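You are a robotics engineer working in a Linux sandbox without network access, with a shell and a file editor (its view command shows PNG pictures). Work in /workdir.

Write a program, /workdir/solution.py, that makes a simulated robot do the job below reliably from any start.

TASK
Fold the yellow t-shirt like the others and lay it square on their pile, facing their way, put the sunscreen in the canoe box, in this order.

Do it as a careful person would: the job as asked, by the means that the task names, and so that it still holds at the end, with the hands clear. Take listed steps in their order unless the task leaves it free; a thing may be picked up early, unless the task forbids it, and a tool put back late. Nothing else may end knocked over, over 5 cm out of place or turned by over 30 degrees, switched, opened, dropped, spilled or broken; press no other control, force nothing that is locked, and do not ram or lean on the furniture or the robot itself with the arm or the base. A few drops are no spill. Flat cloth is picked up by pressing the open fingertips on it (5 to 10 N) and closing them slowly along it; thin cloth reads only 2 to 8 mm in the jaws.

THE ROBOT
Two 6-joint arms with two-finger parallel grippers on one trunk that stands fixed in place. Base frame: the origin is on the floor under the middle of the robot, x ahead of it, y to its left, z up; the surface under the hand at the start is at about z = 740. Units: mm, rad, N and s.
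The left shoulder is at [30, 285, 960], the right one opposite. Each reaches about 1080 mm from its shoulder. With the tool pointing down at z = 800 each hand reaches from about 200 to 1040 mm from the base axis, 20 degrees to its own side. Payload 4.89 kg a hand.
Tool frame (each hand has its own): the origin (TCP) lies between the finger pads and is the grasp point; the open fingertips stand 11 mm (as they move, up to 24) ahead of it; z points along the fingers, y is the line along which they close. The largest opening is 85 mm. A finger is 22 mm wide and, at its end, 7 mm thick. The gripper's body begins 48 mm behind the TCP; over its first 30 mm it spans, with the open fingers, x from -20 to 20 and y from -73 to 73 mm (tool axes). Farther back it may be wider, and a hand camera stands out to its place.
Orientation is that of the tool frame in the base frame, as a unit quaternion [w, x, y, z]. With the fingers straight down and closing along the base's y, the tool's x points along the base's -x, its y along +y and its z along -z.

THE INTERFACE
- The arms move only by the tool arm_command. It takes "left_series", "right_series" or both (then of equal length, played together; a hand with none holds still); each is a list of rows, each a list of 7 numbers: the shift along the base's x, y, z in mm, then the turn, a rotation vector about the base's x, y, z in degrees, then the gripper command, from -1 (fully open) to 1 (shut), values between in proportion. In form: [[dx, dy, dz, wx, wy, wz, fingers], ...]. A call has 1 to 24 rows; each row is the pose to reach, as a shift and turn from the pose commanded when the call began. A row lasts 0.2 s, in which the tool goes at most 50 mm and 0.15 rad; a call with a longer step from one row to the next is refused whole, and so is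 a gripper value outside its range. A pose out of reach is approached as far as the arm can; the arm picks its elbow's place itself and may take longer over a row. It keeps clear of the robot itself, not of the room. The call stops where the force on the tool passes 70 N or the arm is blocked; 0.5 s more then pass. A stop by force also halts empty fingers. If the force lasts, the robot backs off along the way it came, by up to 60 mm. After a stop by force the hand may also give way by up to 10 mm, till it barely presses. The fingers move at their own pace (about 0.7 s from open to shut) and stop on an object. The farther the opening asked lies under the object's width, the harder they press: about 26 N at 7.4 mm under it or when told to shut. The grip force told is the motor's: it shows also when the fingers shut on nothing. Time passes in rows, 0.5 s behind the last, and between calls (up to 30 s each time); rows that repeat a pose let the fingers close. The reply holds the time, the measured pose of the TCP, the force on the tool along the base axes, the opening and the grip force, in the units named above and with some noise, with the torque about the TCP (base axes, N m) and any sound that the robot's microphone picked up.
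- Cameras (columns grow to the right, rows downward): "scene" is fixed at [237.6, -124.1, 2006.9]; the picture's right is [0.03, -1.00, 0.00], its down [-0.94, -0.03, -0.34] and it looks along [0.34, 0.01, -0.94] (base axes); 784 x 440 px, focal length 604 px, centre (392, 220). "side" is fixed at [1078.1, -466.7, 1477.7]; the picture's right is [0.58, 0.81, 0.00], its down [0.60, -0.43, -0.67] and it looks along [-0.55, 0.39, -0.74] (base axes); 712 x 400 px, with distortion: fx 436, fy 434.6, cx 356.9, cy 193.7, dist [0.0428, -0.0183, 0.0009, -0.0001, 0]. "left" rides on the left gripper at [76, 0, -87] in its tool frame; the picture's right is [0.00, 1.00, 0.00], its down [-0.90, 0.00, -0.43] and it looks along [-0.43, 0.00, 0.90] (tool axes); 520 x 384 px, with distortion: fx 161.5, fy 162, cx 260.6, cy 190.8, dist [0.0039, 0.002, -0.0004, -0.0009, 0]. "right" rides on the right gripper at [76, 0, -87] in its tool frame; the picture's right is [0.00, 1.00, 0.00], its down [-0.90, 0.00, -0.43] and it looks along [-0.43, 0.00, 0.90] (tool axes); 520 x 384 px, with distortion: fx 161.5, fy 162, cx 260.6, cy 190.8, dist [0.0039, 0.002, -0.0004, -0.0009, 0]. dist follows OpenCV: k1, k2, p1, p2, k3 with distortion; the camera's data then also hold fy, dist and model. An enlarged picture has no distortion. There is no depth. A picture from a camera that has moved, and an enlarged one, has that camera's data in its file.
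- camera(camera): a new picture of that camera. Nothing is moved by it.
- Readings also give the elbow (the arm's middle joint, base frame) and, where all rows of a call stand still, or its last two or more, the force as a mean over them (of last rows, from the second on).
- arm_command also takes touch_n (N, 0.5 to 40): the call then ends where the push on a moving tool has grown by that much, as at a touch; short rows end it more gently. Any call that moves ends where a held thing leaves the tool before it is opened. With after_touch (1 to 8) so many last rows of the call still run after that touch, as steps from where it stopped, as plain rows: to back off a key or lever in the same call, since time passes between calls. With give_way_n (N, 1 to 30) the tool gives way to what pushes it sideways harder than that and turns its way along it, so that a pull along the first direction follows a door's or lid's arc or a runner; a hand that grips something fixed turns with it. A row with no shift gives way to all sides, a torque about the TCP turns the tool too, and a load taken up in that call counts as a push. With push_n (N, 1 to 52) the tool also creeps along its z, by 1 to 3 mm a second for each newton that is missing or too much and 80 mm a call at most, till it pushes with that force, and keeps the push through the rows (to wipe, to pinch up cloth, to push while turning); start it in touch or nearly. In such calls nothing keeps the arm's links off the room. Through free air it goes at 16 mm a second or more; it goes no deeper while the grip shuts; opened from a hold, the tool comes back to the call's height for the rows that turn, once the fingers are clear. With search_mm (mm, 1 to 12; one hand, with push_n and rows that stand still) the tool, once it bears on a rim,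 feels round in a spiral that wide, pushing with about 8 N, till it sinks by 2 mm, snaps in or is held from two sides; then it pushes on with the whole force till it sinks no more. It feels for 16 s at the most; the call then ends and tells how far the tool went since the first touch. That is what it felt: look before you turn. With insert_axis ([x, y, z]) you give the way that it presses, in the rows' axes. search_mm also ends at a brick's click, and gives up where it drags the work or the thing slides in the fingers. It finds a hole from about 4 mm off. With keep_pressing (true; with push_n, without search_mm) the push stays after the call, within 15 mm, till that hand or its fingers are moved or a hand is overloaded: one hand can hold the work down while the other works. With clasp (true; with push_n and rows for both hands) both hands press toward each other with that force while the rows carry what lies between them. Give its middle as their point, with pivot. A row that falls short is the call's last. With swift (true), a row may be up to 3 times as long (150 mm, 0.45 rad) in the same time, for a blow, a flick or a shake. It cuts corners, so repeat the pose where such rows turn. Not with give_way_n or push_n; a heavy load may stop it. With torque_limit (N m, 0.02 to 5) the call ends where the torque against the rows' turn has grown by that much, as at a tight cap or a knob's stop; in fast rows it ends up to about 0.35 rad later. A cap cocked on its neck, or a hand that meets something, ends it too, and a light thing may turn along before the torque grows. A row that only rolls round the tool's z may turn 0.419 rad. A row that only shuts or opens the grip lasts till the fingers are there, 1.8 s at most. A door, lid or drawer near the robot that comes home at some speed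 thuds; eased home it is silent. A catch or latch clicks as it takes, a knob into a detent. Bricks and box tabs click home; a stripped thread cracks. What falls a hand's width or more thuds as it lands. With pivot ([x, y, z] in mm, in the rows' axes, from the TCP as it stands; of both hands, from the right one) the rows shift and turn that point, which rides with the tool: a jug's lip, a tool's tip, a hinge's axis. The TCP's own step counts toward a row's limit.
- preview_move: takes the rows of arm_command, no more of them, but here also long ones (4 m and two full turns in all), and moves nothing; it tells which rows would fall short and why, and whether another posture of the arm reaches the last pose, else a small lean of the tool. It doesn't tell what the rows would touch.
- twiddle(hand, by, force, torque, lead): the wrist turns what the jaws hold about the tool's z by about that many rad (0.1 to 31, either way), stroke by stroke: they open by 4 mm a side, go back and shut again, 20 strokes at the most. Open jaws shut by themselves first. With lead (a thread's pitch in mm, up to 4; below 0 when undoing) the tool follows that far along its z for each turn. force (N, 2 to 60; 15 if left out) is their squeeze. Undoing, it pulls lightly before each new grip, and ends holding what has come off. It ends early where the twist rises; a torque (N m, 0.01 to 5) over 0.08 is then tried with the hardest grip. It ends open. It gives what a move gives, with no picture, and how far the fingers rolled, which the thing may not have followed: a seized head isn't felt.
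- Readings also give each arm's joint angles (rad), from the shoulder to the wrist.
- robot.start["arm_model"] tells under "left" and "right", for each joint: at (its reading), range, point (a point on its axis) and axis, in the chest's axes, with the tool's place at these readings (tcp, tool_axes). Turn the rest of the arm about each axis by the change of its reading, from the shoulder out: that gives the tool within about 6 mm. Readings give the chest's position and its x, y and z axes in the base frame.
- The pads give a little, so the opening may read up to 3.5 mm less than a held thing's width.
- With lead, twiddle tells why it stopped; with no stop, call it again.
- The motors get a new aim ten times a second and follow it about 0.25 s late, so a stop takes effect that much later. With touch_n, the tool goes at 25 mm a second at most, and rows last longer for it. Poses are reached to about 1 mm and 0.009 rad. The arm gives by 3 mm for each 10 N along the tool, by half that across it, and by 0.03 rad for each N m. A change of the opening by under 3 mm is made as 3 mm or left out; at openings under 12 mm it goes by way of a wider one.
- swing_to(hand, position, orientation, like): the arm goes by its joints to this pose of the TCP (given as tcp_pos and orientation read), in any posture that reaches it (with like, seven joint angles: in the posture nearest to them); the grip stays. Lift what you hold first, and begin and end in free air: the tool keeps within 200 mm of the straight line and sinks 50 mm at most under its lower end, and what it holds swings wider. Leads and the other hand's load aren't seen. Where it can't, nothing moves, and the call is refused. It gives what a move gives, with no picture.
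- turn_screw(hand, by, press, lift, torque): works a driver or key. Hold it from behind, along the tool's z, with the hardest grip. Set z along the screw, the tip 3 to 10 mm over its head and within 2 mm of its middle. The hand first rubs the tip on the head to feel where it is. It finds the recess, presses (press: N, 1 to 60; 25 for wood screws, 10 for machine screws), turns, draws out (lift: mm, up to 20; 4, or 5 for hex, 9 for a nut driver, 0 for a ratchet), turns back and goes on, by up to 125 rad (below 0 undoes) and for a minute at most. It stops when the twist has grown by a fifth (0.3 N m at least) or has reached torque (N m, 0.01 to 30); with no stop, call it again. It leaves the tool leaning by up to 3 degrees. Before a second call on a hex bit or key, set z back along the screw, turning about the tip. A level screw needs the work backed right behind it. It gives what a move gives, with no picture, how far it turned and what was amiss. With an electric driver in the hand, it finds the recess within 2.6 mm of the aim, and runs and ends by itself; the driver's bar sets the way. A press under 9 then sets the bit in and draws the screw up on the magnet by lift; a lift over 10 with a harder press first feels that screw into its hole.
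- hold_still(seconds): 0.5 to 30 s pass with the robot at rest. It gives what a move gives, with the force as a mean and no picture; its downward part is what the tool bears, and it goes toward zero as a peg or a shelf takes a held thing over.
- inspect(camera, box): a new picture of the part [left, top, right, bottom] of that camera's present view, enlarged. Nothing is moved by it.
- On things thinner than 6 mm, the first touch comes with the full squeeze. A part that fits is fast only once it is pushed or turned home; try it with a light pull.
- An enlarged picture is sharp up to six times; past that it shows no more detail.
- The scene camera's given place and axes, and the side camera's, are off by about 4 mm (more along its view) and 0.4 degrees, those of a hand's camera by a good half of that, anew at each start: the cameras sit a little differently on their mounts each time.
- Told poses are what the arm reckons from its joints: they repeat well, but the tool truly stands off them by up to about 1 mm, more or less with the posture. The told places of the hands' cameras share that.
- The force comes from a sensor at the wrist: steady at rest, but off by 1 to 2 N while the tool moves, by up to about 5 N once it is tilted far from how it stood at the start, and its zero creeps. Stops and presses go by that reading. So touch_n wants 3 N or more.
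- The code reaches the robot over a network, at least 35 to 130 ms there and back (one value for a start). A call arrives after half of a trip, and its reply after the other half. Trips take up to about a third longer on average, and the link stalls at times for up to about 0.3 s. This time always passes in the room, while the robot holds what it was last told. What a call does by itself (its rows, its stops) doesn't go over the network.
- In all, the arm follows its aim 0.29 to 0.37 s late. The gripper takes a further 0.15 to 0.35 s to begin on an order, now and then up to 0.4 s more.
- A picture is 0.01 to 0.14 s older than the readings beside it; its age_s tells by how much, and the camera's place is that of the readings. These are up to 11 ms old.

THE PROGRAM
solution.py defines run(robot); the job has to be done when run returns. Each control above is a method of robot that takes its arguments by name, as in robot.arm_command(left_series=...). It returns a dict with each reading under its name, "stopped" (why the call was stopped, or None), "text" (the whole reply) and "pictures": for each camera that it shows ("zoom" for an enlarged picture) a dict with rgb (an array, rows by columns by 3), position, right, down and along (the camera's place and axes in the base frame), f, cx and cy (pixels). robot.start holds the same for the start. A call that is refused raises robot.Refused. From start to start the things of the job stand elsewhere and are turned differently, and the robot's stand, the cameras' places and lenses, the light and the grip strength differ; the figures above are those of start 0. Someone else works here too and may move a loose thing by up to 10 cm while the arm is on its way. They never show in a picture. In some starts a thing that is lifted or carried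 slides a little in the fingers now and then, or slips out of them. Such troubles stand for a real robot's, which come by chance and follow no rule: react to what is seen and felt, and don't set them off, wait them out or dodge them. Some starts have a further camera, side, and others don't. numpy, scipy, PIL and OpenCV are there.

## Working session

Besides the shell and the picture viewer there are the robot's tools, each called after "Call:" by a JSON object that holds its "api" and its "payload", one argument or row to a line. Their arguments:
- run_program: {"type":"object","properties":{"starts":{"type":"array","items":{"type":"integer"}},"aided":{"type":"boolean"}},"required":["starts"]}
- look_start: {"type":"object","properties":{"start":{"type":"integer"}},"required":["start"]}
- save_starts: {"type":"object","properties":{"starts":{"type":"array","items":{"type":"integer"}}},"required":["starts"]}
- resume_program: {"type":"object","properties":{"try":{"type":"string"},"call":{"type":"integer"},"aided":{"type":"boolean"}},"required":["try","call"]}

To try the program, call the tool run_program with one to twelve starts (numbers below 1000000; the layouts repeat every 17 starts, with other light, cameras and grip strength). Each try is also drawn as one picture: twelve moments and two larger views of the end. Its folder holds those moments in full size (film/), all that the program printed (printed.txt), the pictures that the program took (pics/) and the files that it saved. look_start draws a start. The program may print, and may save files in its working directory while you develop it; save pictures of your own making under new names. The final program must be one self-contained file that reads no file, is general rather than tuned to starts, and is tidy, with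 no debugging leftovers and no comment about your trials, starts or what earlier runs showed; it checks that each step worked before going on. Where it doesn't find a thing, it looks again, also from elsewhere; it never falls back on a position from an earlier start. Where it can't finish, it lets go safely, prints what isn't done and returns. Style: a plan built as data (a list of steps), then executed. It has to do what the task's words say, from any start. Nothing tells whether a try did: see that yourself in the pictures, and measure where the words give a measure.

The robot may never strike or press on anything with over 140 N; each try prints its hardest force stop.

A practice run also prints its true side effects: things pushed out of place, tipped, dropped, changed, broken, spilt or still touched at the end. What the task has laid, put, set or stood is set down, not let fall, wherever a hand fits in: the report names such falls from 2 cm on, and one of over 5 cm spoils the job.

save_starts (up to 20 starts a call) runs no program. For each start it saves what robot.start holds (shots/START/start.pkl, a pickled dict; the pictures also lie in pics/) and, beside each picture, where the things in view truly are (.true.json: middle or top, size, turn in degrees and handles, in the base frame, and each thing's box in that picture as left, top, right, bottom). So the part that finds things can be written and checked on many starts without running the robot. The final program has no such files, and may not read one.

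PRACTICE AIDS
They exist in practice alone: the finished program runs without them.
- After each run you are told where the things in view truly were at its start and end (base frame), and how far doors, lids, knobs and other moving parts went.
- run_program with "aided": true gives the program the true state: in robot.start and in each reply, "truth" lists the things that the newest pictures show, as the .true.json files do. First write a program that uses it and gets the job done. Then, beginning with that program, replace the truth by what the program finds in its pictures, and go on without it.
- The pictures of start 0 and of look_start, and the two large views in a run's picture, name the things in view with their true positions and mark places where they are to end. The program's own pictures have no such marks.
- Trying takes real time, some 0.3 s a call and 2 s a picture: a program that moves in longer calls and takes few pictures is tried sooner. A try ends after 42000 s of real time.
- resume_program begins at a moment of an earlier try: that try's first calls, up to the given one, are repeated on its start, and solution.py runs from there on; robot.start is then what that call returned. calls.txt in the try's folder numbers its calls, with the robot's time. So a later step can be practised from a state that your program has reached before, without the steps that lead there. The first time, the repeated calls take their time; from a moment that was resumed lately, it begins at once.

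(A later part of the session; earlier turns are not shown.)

View /tmp/m0.png

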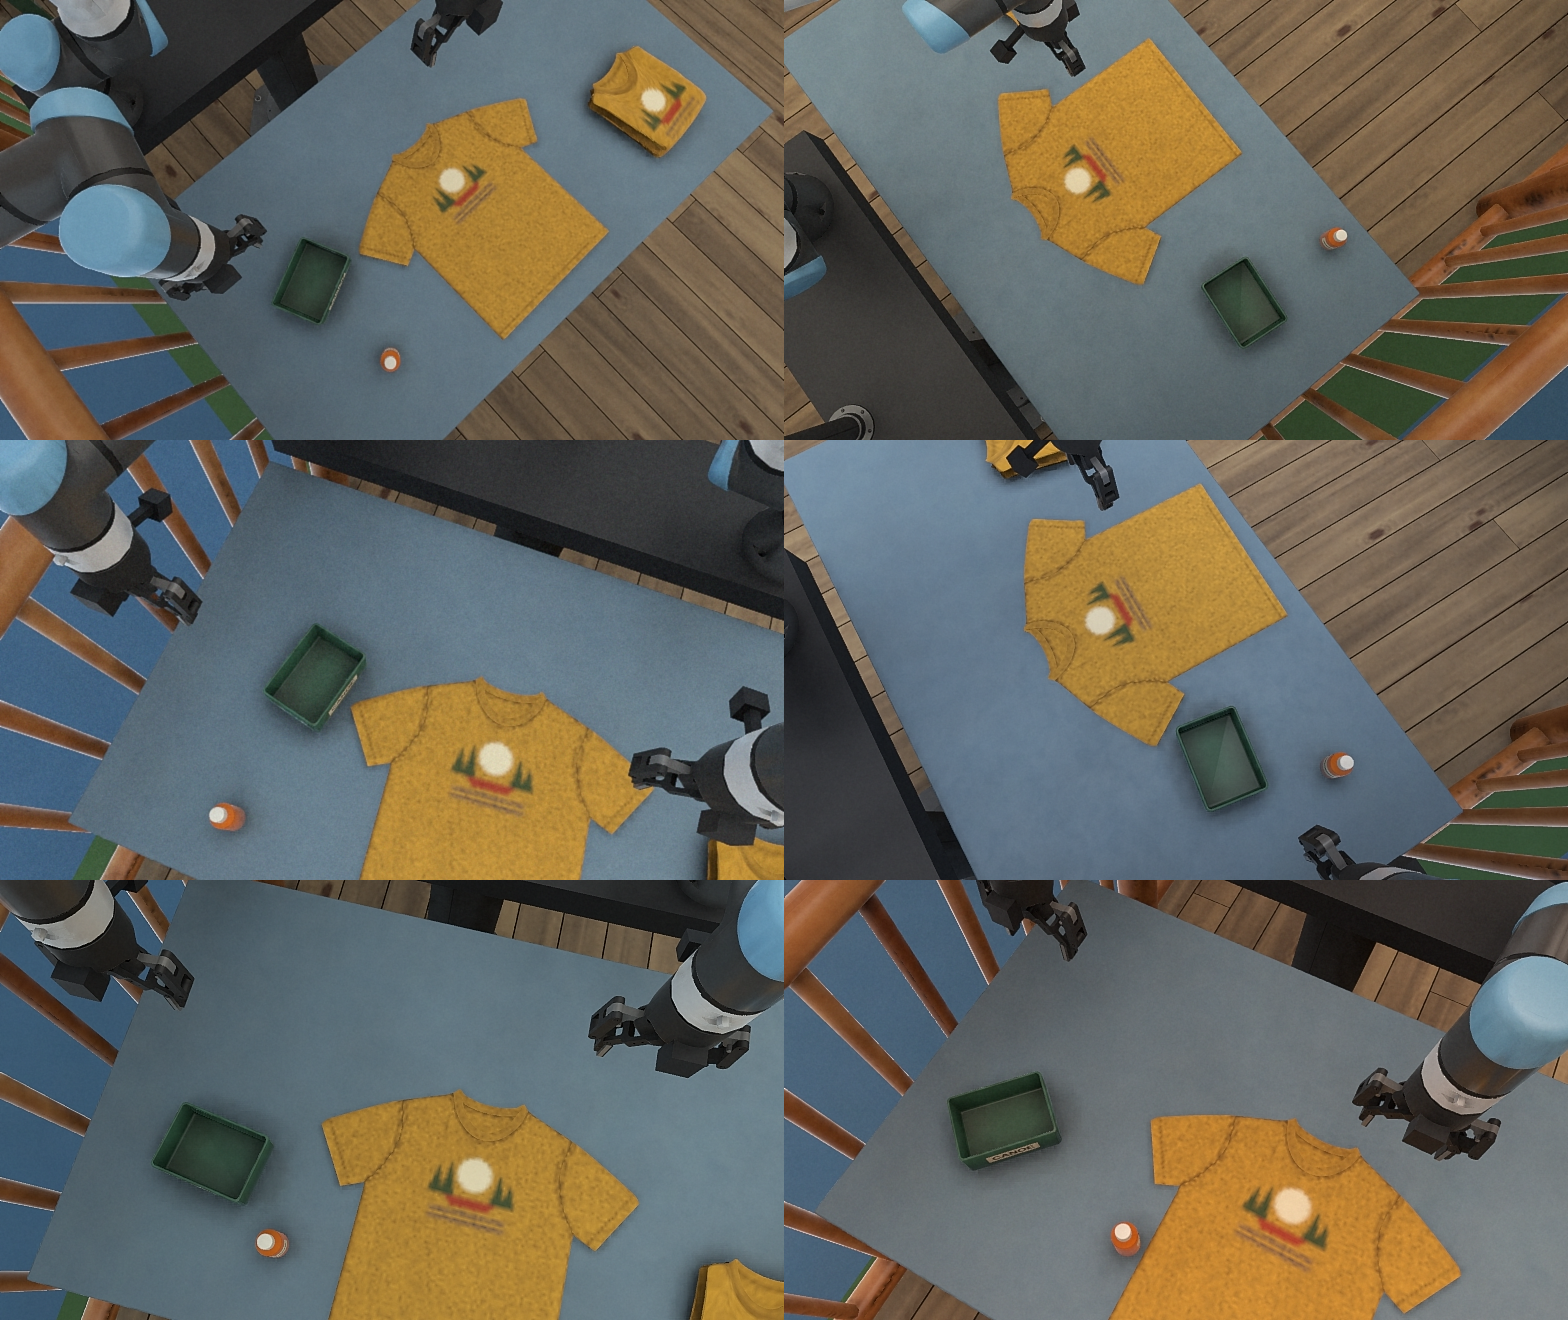

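View /tmp/m1.png

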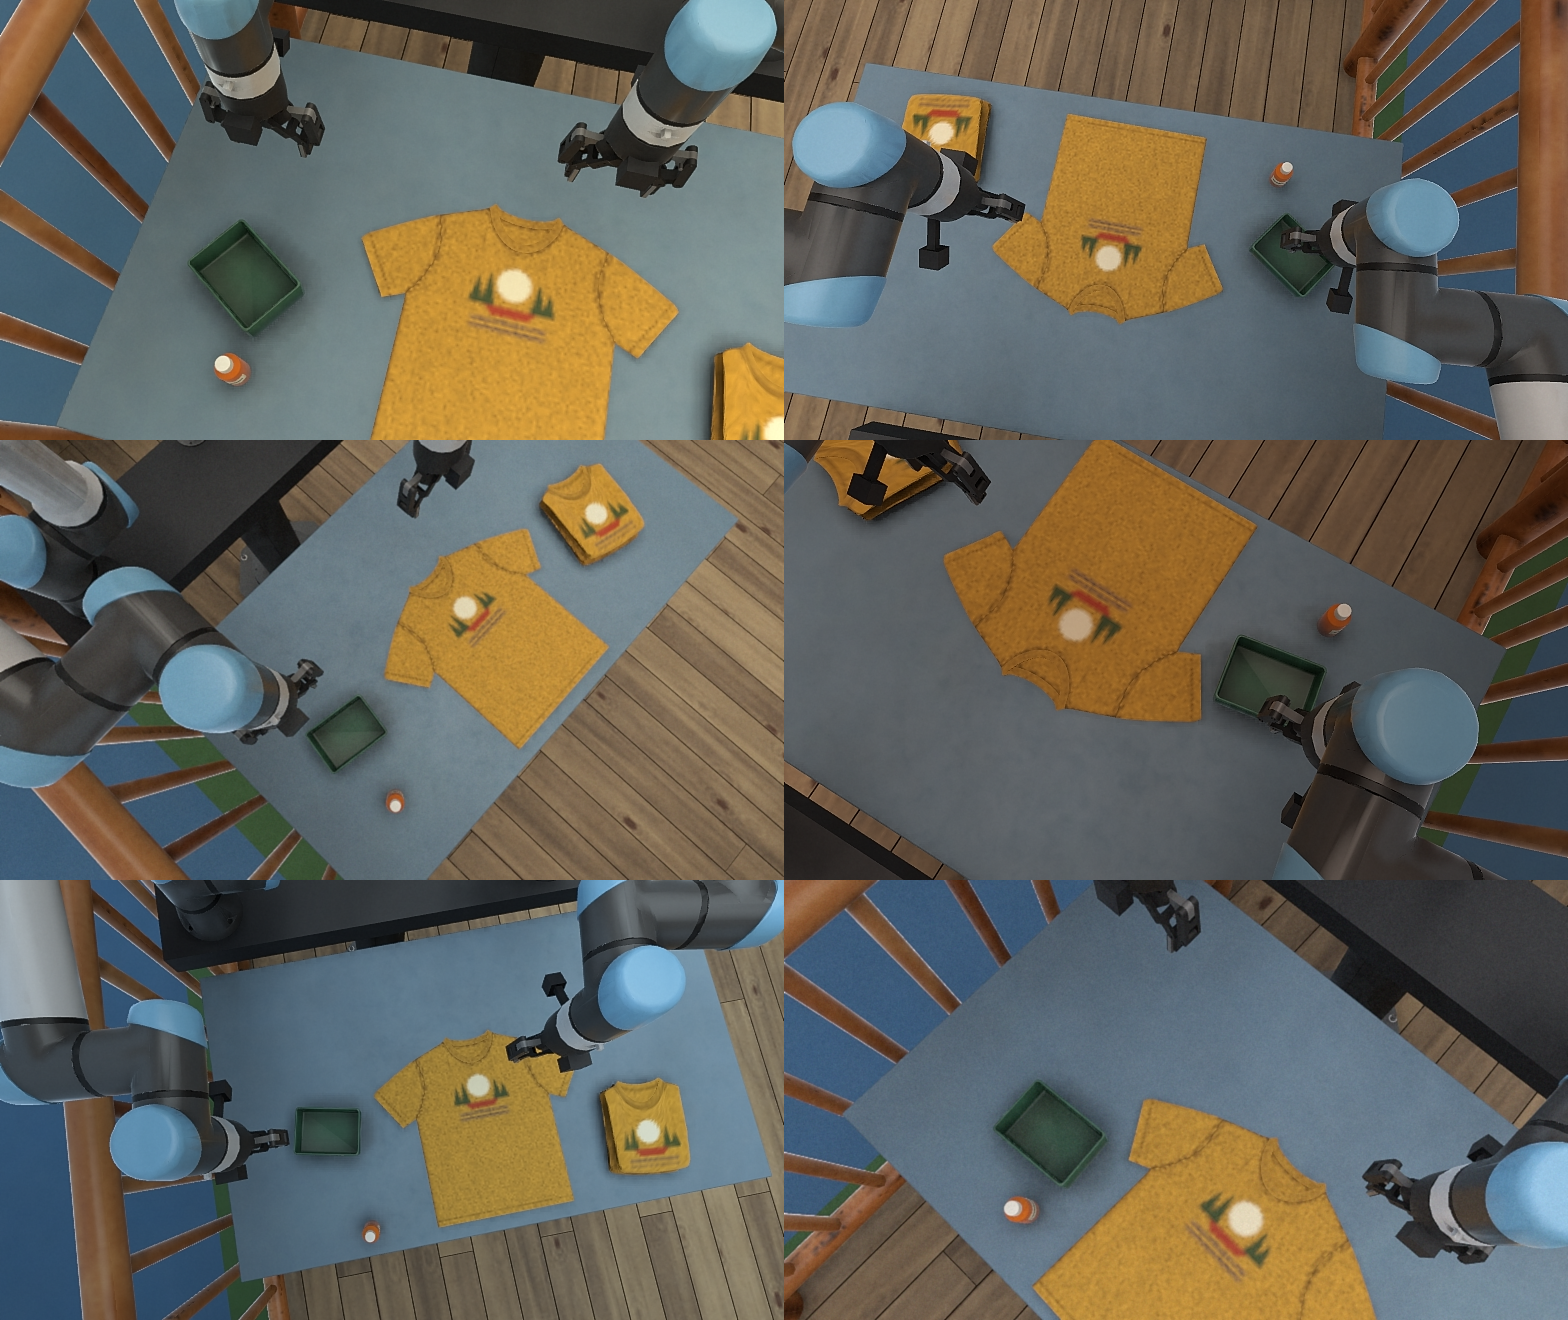

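View /tmp/m2.png

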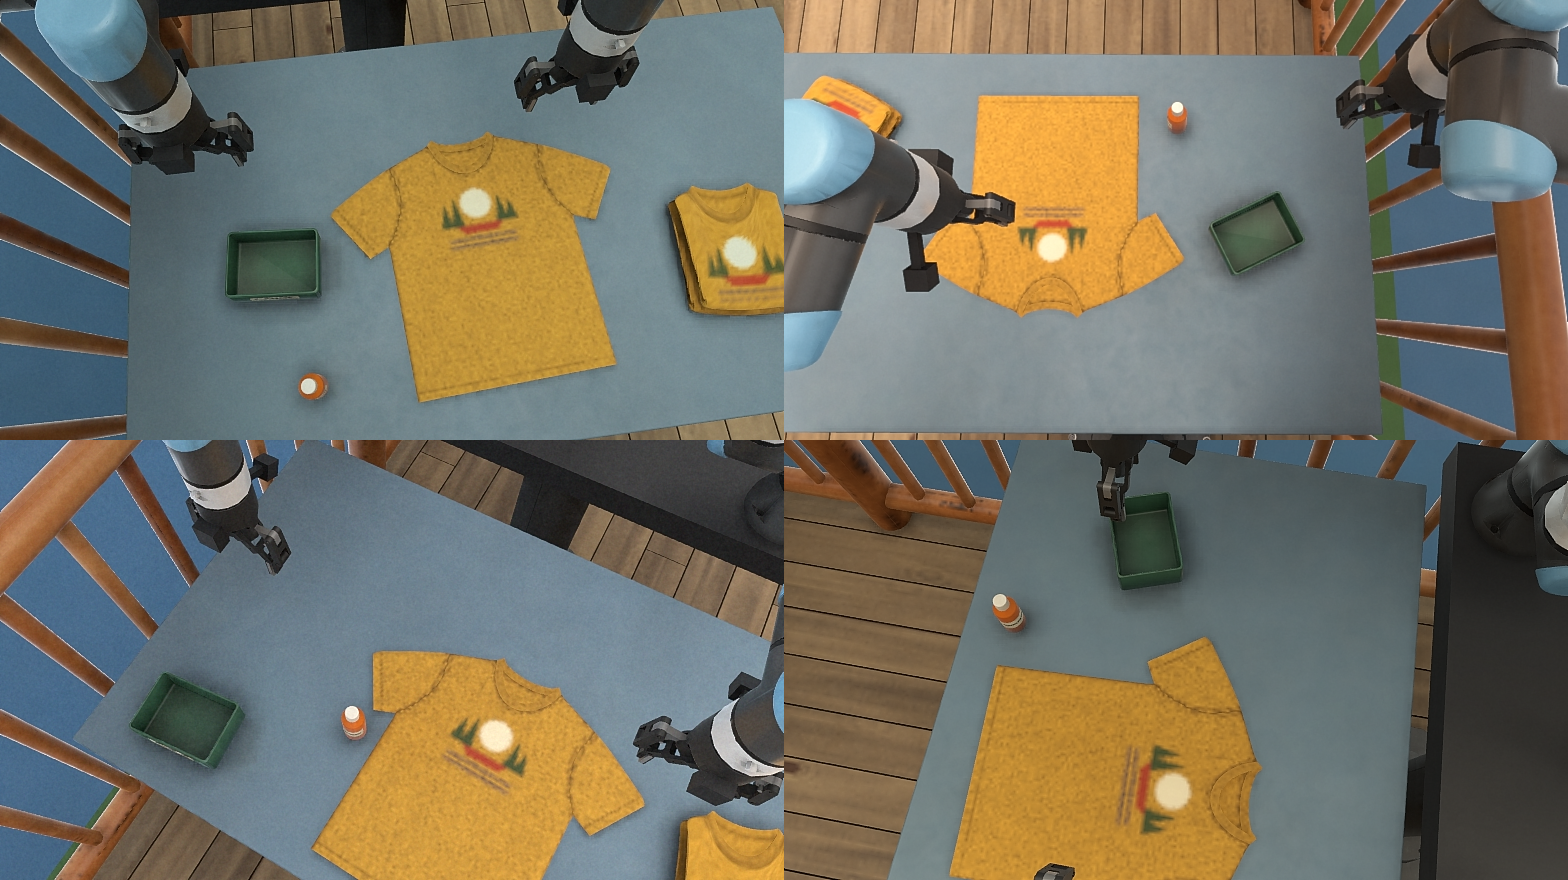

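```bash
cd /workdir; mkdir -p dev; cat > dev/vis.py <<'EOF'
import numpy as np, cv2, pickle, json
def project(cam,P):
    P=np.asarray(P,float)-np.asarray(cam['position'])
    z=P@np.asarray(cam['along']); x=P@np.asarray(cam['right'])/z; y=P@np.asarray(cam['down'])/z
    if cam.get('dist') is not None:
        k1,k2,p1,p2,k3=cam['dist']; r2=x*x+y*y; g=1+k1*r2+k2*r2**2+k3*r2**3
        x,y=x*g+2*p1*x*y+p2*(r2+2*x*x), y*g+p1*(r2+2*y*y)+2*p2*x*y
    u=cam['f']*x+cam['cx']; v=cam.get('fy',cam['f'])*y+cam['cy']
    u=np.where(z>0,u,-1e4)
    return np.stack([u,v],-1)
def ortho(cam,z=742,x0=150,x1=1150,y0=-700,y1=900,s=2.0):
    xs=np.arange(x1,x0,-s); ys=np.arange(y1,y0,-s)
    X,Y=np.meshgrid(xs,ys,indexing='ij')
    uv=project(cam,np.stack([X,Y,np.full_like(X,z)],-1)).astype(np.float32)
    return cv2.remap(cam['rgb'],uv[...,0],uv[...,1],cv2.INTER_LINEAR)
def grid(im,x1,y1,s,step=100):
    im=im.copy();h,w=im.shape[:2]
    for x in range(-2000,2000,step):
        r=int(round((x1-x)/s))
        if 0<=r<h: cv2.line(im,(0,r),(w,r),(255,255,255),1) if 0 else None; im[r,::6]=255; cv2.putText(im,str(x),(0,r-2),0,0.35,(255,255,255),1)
    for y in range(-2000,2000,step):
        c=int(round((y1-y)/s))
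        if 0<=c<w: im[::6,c]=255; cv2.putText(im,str(y),(c+2,10),0,0.35,(255,255,255),1)
    return im
def load(i): return pickle.load(open(f'/workdir/shots/{i}/start.pkl','rb'))
def loadpic(path):
    c=json.load(open(path.replace('.png','.json'))); c['rgb']=cv2.imread(path)[...,::-1].copy(); return c
def save(p,im): cv2.imwrite(p,im[...,::-1])
def tile(ims,n):
    h=max(i.shape[0] for i in ims); w=max(i.shape[1] for i in ims)
    ims=[np.pad(i,((0,h-i.shape[0]),(0,w-i.shape[1]),(0,0))) for i in ims]
    while len(ims)%n: ims.append(ims[0]*0)
    return np.vstack([np.hstack(ims[j:j+n]) for j in range(0,len(ims),n)])
EOF
cd dev; python3 -c "
from vis import *
ims=[]
for i in (0,6,14):
    s=load(i)
    for c in ('scene','side','left'):
        ims.append(grid(ortho(s['pictures'][c],s=2.8),1150,900,2.8))
save('/tmp/a.png',tile(ims,3))
for i in range(17):
    s=load(i); p=s['pictures']['side']; print(i,p['position'],p['along'],p['f'],p['rgb'].shape, s['pictures']['left']['f'], s['arm_model']['left']['point'][0])
"
```

```text
0 [1078.1 -466.7 1477.7] [-0.5463  0.3927 -0.7398] 436.0 (400, 712, 3) 161.5 [60.0, 420.0, 0.0]
1 [  857.6 -1082.6  1516.6] [-0.2162  0.8048 -0.5528] 547.5 (400, 712, 3) 161.5 [60.0, 420.0, 0.0]
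2 [ 618.1 -892.  1630.6] [-0.0709  0.6903 -0.72  ] 481.7 (400, 712, 3) 161.5 [60.0, 420.0, 0.0]
3 [1063.2 -604.  1333.2] [-0.5824  0.5693 -0.5802] 472.3 (400, 712, 3) 161.5 [60.0, 420.0, 0.0]
4 [1026.3 -569.6 1402.6] [-0.5256  0.5537 -0.6459] 455.0 (400, 712, 3) 161.5 [60.0, 420.0, 0.0]
5 [1050.1  529.6 1347.3] [-0.5108 -0.6586 -0.5525] 507.5 (400, 712, 3) 161.5 [60.0, 420.0, 0.0]
6 [ 909.9 -606.8 1496.3] [-0.2672  0.5981 -0.7556] 417.4 (400, 712, 3) 161.5 [60.0, 420.0, 0.0]
7 [ 840.9 -679.1 1501.1] [-0.2482  0.6284 -0.7373] 432.6 (400, 712, 3) 161.5 [60.0, 420.0, 0.0]
8 [1214.3  109.7 1439. ] [-0.7504 -0.1492 -0.6439] 547.5 (400, 712, 3) 161.5 [60.0, 420.0, 0.0]
9 [1189.8  356.8 1298. ] [-0.6314 -0.5369 -0.5596] 506.7 (400, 712, 3) 161.5 [60.0, 420.0, 0.0]
10 [ 308.5  434.1 1506.6] [ 0.4393 -0.5701 -0.6942] 547.5 (400, 712, 3) 161.5 [60.0, 420.0, 0.0]
11 [1354.1 -787.  2080.9] [-0.4715  0.4658 -0.7488] 547.5 (400, 712, 3) 161.5 [60.0, 420.0, 0.0]
12 [1184.  -618.5 1722.7] [-0.4777  0.4941 -0.7264] 547.5 (400, 712, 3) 161.5 [60.0, 420.0, 0.0]
13 [ 973.3  500.5 1369.1] [-0.3575 -0.7031 -0.6148] 529.7 (400, 712, 3) 161.5 [60.0, 420.0, 0.0]
14 [1309.2 -732.8 1507.2] [-0.6459  0.5672 -0.511 ] 547.5 (400, 712, 3) 161.5 [60.0, 420.0, 0.0]
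15 [1033.2 -703.4 1407. ] [-0.3188  0.679  -0.6613] 400.5 (400, 712, 3) 161.5 [60.0, 420.0, 0.0]
16 [1333.6 -695.3 1619.4] [-0.6042  0.5249 -0.5995] 547.5 (400, 712, 3) 161.5 [60.0, 420.0, 0.0]
```

View /tmp/a.png

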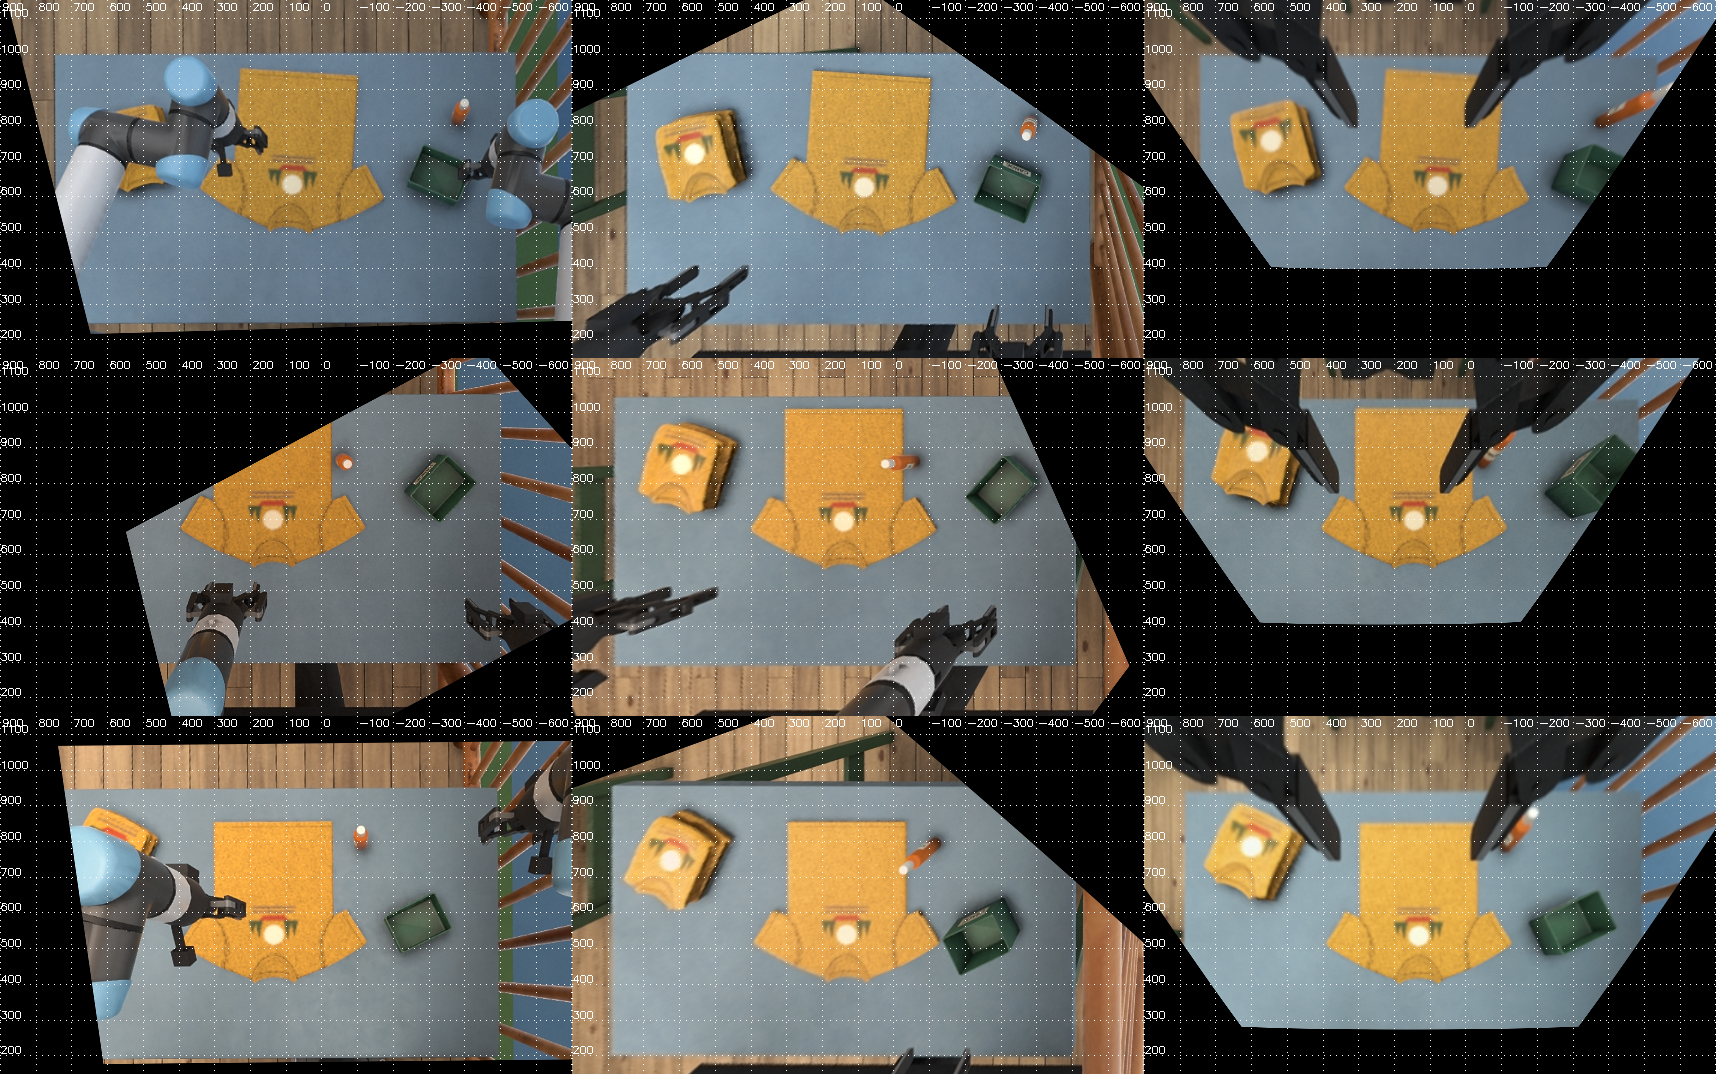

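```bash
cd /workdir; cat > dev/lib.py <<'EOF'
import time, numpy as np, cv2
from scipy.spatial.transform import Rotation as Rot, Slerp
HANDS=('left','right')
DOWN=Rot.from_quat([0,1,0,0])
def rz(d): return Rot.from_euler('z',d,degrees=True)
def ry(d): return Rot.from_euler('y',d,degrees=True)
def rx(d): return Rot.from_euler('x',d,degrees=True)
def down(yaw=0): return rz(yaw)*DOWN
def q2r(q): return Rot.from_quat([q[1],q[2],q[3],q[0]])
def r2q(r): q=r.as_quat(); return [float(q[3]),float(q[0]),float(q[1]),float(q[2])]
def gcmd(w): return float(np.clip(1-2*w/85,-1,1))
class Arms:
    def __init__(s,robot):
        s.robot=robot; s.r=robot.start
        s.w={h:(s.r[h+'_width'] if s.r[h+'_grasp_force']<3 else 0) for h in HANDS}
    def pos(s,h): return np.array(s.r[h+'_tcp_pos'],float)
    def rot(s,h): return q2r(s.r[h+'_orientation'])
    def show(s,tag=''):
        r=s.r
        print(tag,'t=%.1f'%r['clock'],r.get('stopped'),*['| %s %s F%s w%.1f g%.1f'%(h[0],r[h+'_tcp_pos'],r[h+'_force'],r[h+'_width'],r[h+'_grasp_force']) for h in HANDS],flush=True)
    def play(s,tracks,**kw):
        n=max(len(t) for t in tracks.values())
        for i in range(0,n,24):
            a={}
            for h,t in tracks.items():
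                p0,r0=s.pos(h),s.rot(h)
                t=t+[t[-1]]*(n-len(t))
                a[h+'_series']=[[*map(float,p-p0),*map(float,np.degrees((r*r0.inv()).as_rotvec())),gcmd(w)] for p,r,w in t[i:i+24]]
                s.w[h]=t[i:i+24][-1][2]
            s.r=s.robot.arm_command(**a,**kw)
            if s.r['stopped']: break
        return s.r
    def path(s,step=40,turn=0.13,hold=0,**ways):
        """ways: hand -> list of (pos, rot, width); legs are kept in step"""
        cur={h:(s.pos(h),s.rot(h),s.w[h]) for h in ways}
        tr={h:[] for h in ways}
        for k in range(max(len(w) for w in ways.values())):
            nxt={}
            for h,w in ways.items():
                g=tuple(w[min(k,len(w)-1)])+(None,None)
                nxt[h]=tuple(c if v is None else (np.array(v,float) if i==0 else v) for i,(v,c) in enumerate(zip(g[:3],cur[h])))
            n=max(1,*[int(np.ceil(max(np.linalg.norm(nxt[h][0]-cur[h][0])/step,(nxt[h][1]*cur[h][1].inv()).magnitude()/turn))) for h in ways])
            for h in ways:
                (p0,r0,w0),(p1,r1,w1)=cur[h],nxt[h]
                d=(r1*r0.inv()).as_rotvec()
                for i in range(1,n+1):
                    f=i/n; tr[h].append((p0+(p1-p0)*f,Rot.from_rotvec(d*f)*r0,w0+(w1-w0)*f))
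            cur=nxt
        for h in ways: tr[h]+= [tr[h][-1]]*hold
        return tr
    def go(s,step=40,turn=0.13,hold=0,kw={},**ways):
        return s.play(s.path(step,turn,hold,**ways),**kw)
    def still(s,hands,widths,**kw):
        return s.play({h:[(s.pos(h),s.rot(h),w) for w in widths] for h in hands},**kw)
    def pic(s,c): return s.robot.camera(camera=c)['pictures'][c]
    def zoom(s,c,box): return s.robot.inspect(camera=c,box=[int(b) for b in box])['pictures']['zoom']
EOF
cat > dev/e1.py <<'EOF'
def run(robot):
    A=Arms(robot)
    t0=time.time()
    A.zoom('side',[520,80,670,190]); print('zoom',time.time()-t0)
    z=A.zoom('left',[350,130,490,250]); print({k:(v.shape if k=='rgb' else v) for k,v in z.items()})
    A.zoom('left',[85,60,355,270])
    A.zoom('scene',[250,240,350,315])
    t0=time.time()
    A.go(left=[([545,185,790],down(0),40)],right=[([533,-10,790],down(0),40)])
    print('move',time.time()-t0, list(A.r['pictures'])); print(A.r['text']); print([k for k in A.r]); print(A.r.get('truth'))
    A.go(left=[([545,185,768],)],right=[([533,-10,768],)]); A.show()
    A.still(HANDS,[40]*5,push_n=7); A.show('pressed'); print(A.r['text'])
    A.zoom('side',[340,130,540,260])
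    t0=time.time()
    A.still(HANDS,list(np.linspace(40,0,10))+[0]*3,push_n=7); A.show('pinched'); print(time.time()-t0)
    A.zoom('side',[340,130,540,260])
    A.pic('left')
    A.go(step=25,left=[([545,185,850],)],right=[([533,-10,850],)]); A.show()
    A.zoom('side',[320,80,620,340])
    t0=time.time()
    A.go(step=25,left=[([600,185,1250],)],right=[([588,-10,1250],)]); A.show(); print(time.time()-t0)
    A.pic('side'); A.pic('scene'); A.pic('left')
    print(A.r.get('truth'))
EOF
cat dev/lib.py dev/e1.py > solution.py
```

```text
(no output)
```

Call:
{"api": "run_program", "payload": {
  "starts": [0],
  "aided": true
}}

```text
start 0: the program ran to its end; ended at 18 s after 17 calls; force stops 0; side effects: camp tee is still touched; picture: runs/002_start0/film.png
truly, at the start (base frame, mm): yellow t-shirt middle [712.0, 75.0, 742.0], its own corners (two of the hem, then the upper outer ends) [[932.0, -106.0, 742.0], [954.0, 226.0, 742.0], [614.0, 335.0, 743.0], [581.0, -169.0, 743.0]], the middle of its top edge [509.0, 89.0, 742.0], 100% lying open; sunscreen middle [809.0, -384.0, 789.0], turned 96.0 degrees; camp box top [642.0, -328.0, 744.0], turned 67.0 degrees; canoe box middle [642.0, -328.0, 767.0], turned 67.0 degrees; folded yellow t-shirt middle [720.0, 508.0, 771.0], turned 103.0 degrees; folded yellow t-shirt middle [721.0, 499.0, 750.0], turned 100.0 degrees
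truly, at the end (base frame, mm): yellow t-shirt middle [620.0, 82.0, 1072.0], its own corners (two of the hem, then the upper outer ends) [[644.0, -70.0, 855.0], [652.0, 175.0, 850.0], [583.0, 217.0, 1092.0], [591.0, 1.0, 1087.0]], the middle of its top edge [571.0, 87.0, 1226.0], 15% lying open; sunscreen middle [809.0, -384.0, 789.0], turned 96.0 degrees; camp box top [642.0, -328.0, 744.0], turned 67.0 degrees
0, 'tilt': 0, 'foot_top_z': [740.0, 795.0]}, {'name': 'folded yellow t-shirt', 'centre': [720.0, 508.0, 771.0], 'size': [189.0, 229.0, 21.0], 'yaw': 103.0, 'tilt': 0, 'foot_top_z': [761.0, 782.0]}, {'name': 'folded yellow t-shirt', 'centre': [721.0, 499.0, 750.0], 'size': [189.0, 229.0, 21.0], 'yaw': 100.0, 'tilt': 0, 'foot_top_z': [738.0, 762.0]}]
 t=4.6 None | l [545.6, 185.0, 767.8] F[-0.1, -0.3, 0.2] w40.0 g0.0 | r [533.1, -10.0, 767.9] F[-0.3, -0.1, 0.2] w40.0 g0.1
pressed t=6.4 None | l [545.4, 184.6, 764.4] F[-1.6, 0.5, 6.0] w40.3 g0.4 | r [533.7, -10.0, 764.7] F[-2.3, 0.6, 6.5] w40.3 g0.6
clock: 6.4
left_tcp_pos: [545.4, 184.6, 764.4]
left_orientation: [0.0, 0.0, 1.0, 0.0]
left_force: [-1.6, 0.5, 6.0]
left_mean force: [-0.98, 0.14, 4.63]
left_wrist_torque: [0.02, -0.08, 0.01]
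left_width: 40.3
left_grasp_force: 0.4
left_joint angles: [0.201, 0.503, 0.0, 2.049, 2.552, 1.571, 0.201]
left_elbow: [259.9, 372.0, 1332.0]
right_tcp_pos: [533.7, -10.0, 764.7]
right_orientation: [0.003, 0.002, 1.0, 0.002]
right_force: [-2.3, 0.6, 6.5]
right_mean force: [-1.55, -0.41, 5.09]
right_wrist_torque: [-0.02, -0.05, 0.01]
right_width: 40.3
right_grasp_force: 0.6
right_joint angles: [0.497, 0.637, 0.0, 1.787, 2.431, 1.571, 0.501]
right_elbow: [278.9, -293.0, 1301.0]
left joints allow a turn about the tool's z of: [3.142, -2.793]
right joints allow a turn about the tool's z of: [2.443, -3.491]
chest position: [-0.2, 0.1, 959.9]
chest axes: [[1.0, 0.0, 0.0003], [0.0, 1.0, 0.0], [-0.0003, 0.0, 1.0]]
pinched t=11.4 None | l [545.8, 183.6, 766.0] F[-1.8, -4.2, 7.3] w3.5 g25.8 | r [534.1, -8.8, 766.4] F[0.9, 2.2, 7.8] w3.2 g25.9
83.62907218933105
 t=13.1 None | l [543.1, 184.9, 846.8] F[-0.9, -2.7, 0.2] w3.5 g25.9 | r [532.6, -9.8, 846.2] F[0.2, 3.6, -0.5] w3.2 g26.3
 t=17.4 None | l [600.6, 185.0, 1249.8] F[-1.0, -3.6, -0.2] w3.5 g26.1 | r [587.9, -10.1, 1250.2] F[0.2, 3.3, -0.7] w3.2 g25.7
74.47693657875061
[{'name': 'yellow t-shirt', 'centre': [623.0, 82.0, 1072.0], 'corners': [[585.0, 218.0, 1092.0], [587.0, -64.0, 1082.0], [652.0, -70.0, 856.0], [663.0, 218.0, 1077.0]], 'top_z': 1239.0, 'own_corners': [[652.0, -70.0, 856.0], [665.0, 186.0, 850.0], [585.0, 218.0, 1092.0], [591.0, 0.0, 1087.0]], 'lies_open': 0.16, 'neck': [571.0, 87.0, 1226.0]}, {'name': 'sunscreen', 'centre': [809.0, -384.0, 789.0], 'size': [38.0, 38.0, 98.0], 'yaw': 96.0, 'tilt': 0, 'foot_top_z': [740.0, 838.0]}, {'name': 'camp box', 'top': [642.0, -328.0, 744.0], 'size': [142.0, 102.0], 'yaw': 67.0}]
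```

```bash
cd /workdir; ls runs runs/002_start0 runs/002_start0/*/; cut -c1-400 runs/002_start0/printed.txt | head -50; cat runs/002_start0/calls.txt | cut -c1-200
```

```text
runs:
002_start0

runs/002_start0:
calls.txt
film
film.png
pics
printed.txt
solution.py

runs/002_start0/film/:
00_0s.png
01_0s.png
02_6s.png
03_6s.png
04_11s.png
05_11s.png
06_17s.png
07_17s.png
08_18s.png
09_18s.png
10_18s.png
11_18s.png

runs/002_start0/pics/:
000_left.json
000_left.png
000_right.json
000_right.png
000_scene.json
000_scene.png
000_side.json
000_side.png
001_zoom.json
001_zoom.png
002_zoom.json
002_zoom.png
003_zoom.json
003_zoom.png
004_zoom.json
004_zoom.png
009_zoom.json
009_zoom.png
012_zoom.json
012_zoom.png
013_left.json
013_left.png
015_zoom.json
015_zoom.png
018_side.json
018_side.png
019_scene.json
019_scene.png
020_left.json
020_left.png
zoom 0.644615888595581
{'position': array([ 551.9,  158.5, 1089.3]), 'right': array([1.2e-03, 1.0e+00, 8.0e-04]), 'down': array([ 0.9027, -0.0014,  0.4302]), 'along': array([ 4.302e-01,  2.000e-04, -9.027e-01]), 'f': 520.5, 'cx': -249.3, 'cy': 195.0, 'age_s': 0.027, 'rgb': (385, 520, 3)}
move 2.3761582374572754 []
clock: 3.7
left_tcp_pos: [544.7, 185.2, 789.9]
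left_orientation: [-0.002, 0.0, 1.0, 0.001]
left_force: [-0.7, 0.1, 0.7]
left_wrist_torque: [-0.01, -0.11, 0.01]
left_width: 40.0
left_grasp_force: 0.0
left_joint angles: [0.201, 0.449, 0.0, 2.039, 2.482, 1.573, 0.201]
left_elbow: [239.2, 377.1, 1343.1]
right_tcp_pos: [532.3, -9.7, 790.0]
right_orientation: [0.002, 0.002, 1.0, 0.0]
right_force: [-0.4, -0.1, -0.3]
right_wrist_torque: [0.0, -0.04, -0.02]
right_width: 40.0
right_grasp_force: 0.0
right_joint angles: [0.501, 0.592, 0.0, 1.778, 2.375, 1.573, 0.504]
right_elbow: [265.0, -299.9, 1313.0]
left joints allow a turn about the tool's z of: [3.142, -2.793]
right joints allow a turn about the tool's z of: [2.443, -3.491]
chest position: [-0.0, 0.1, 959.9]
chest axes: [[1.0, 0.0001, 0.0], [-0.0001, 1.0, 0.0001], [0.0, -0.0001, 1.0]]
['stopped', 'text', 'clock', 'left_tcp_pos', 'left_orientation', 'left_force', 'left_wrist_torque', 'left_width', 'left_grasp_force', 'left_joint angles', 'left_elbow', 'right_tcp_pos', 'right_orientation', 'right_force', 'right_wrist_torque', 'right_width', 'right_grasp_force', 'right_joint angles', 'right_elbow', "left joints allow a turn about the tool's z of", "right joints allow a turn about 
[{'name': 'yellow t-shirt', 'centre': [712.0, 75.0, 742.0], 'corners': [[614.0, 335.0, 743.0], [581.0, -169.0, 743.0], [932.0, -106.0, 742.0], [954.0, 226.0, 742.0]], 'top_z': 748.0, 'own_corners': [[932.0, -106.0, 742.0], [954.0, 226.0, 742.0], [614.0, 335.0, 743.0], [581.0, -169.0, 743.0]], 'lies_open': 1.0, 'neck': [509.0, 89.0, 742.0]}, {'name': 'sunscreen', 'centre': [809.0, -384.0, 789.0], '
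 t=4.6 None | l [545.6, 185.0, 767.8] F[-0.1, -0.3, 0.2] w40.0 g0.0 | r [533.1, -10.0, 767.9] F[-0.3, -0.1, 0.2] w40.0 g0.1
pressed t=6.4 None | l [545.4, 184.6, 764.4] F[-1.6, 0.5, 6.0] w40.3 g0.4 | r [533.7, -10.0, 764.7] F[-2.3, 0.6, 6.5] w40.3 g0.6
clock: 6.4
left_tcp_pos: [545.4, 184.6, 764.4]
left_orientation: [0.0, 0.0, 1.0, 0.0]
left_force: [-1.6, 0.5, 6.0]
left_mean force: [-0.98, 0.14, 4.63]
left_wrist_torque: [0.02, -0.08, 0.01]
left_width: 40.3
left_grasp_force: 0.4
left_joint angles: [0.201, 0.503, 0.0, 2.049, 2.552, 1.571, 0.201]
left_elbow: [259.9, 372.0, 1332.0]
right_tcp_pos: [533.7, -10.0, 764.7]
right_orientation: [0.003, 0.002, 1.0, 0.002]
right_force: [-2.3, 0.6, 6.5]
right_mean force: [-1.55, -0.41, 5.09]
right_wrist_torque: [-0.02, -0.05, 0.01]
right_width: 40.3
right_grasp_force: 0.6
right_joint angles: [0.497, 0.637, 0.0, 1.787, 2.431, 1.571, 0.501]
right_elbow: [278.9, -293.0, 1301.0]
left joints allow a turn about the tool's z of: [3.142, -2.793]
right joints allow a turn about the tool's z of: [2.443, -3.491]
chest position: [-0.2, 0.1, 959.9]
1 0.1 s inspect
2 0.2 s inspect
3 0.3 s inspect
4 0.3 s inspect
5 3.7 s arm_command
6 4.6 s arm_command
7 6.4 s arm_command
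8 6.5 s inspect
9 11.4 s arm_command
10 11.5 s inspect
11 11.6 s camera
12 13.1 s arm_command
13 13.2 s inspect
14 17.4 s arm_command
15 17.5 s camera
16 17.6 s camera
17 17.7 s camera
```

View /workdir/runs/002_start0/film.png

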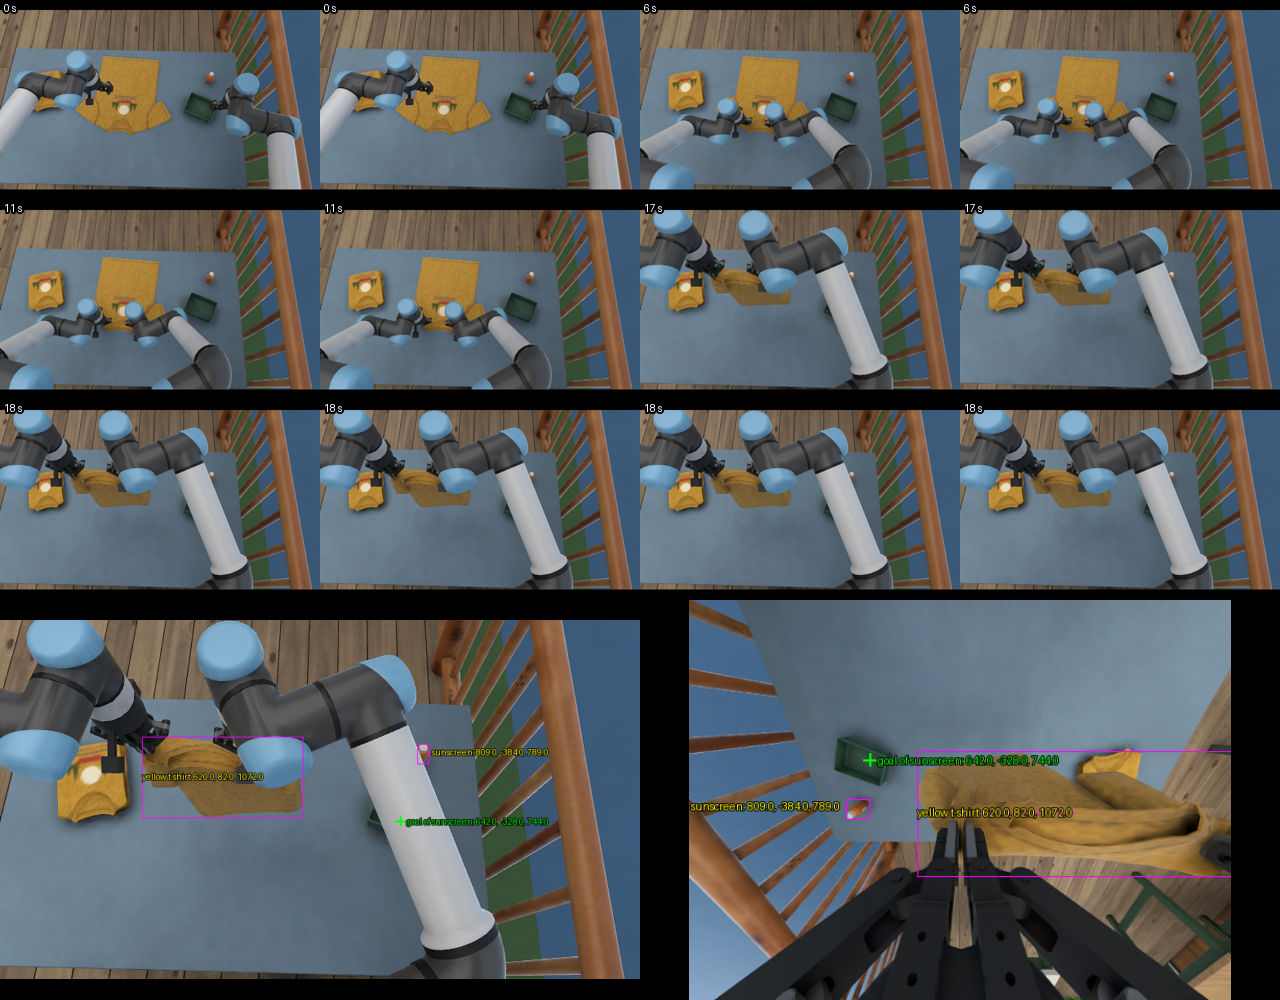

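```bash
cd /workdir/runs/002_start0/pics; python3 -c "
import sys; sys.path.insert(0,'/workdir/dev')
from vis import *
L=lambda n: cv2.imread(n+'.png')[...,::-1]
save('/tmp/a.png',tile([L(n) for n in ['001_zoom','002_zoom','003_zoom','004_zoom']],2))
save('/tmp/b.png',tile([L(n) for n in ['009_zoom','012_zoom','013_left','015_zoom','018_side','020_left']],2))
"
```

```text
(no output)
```

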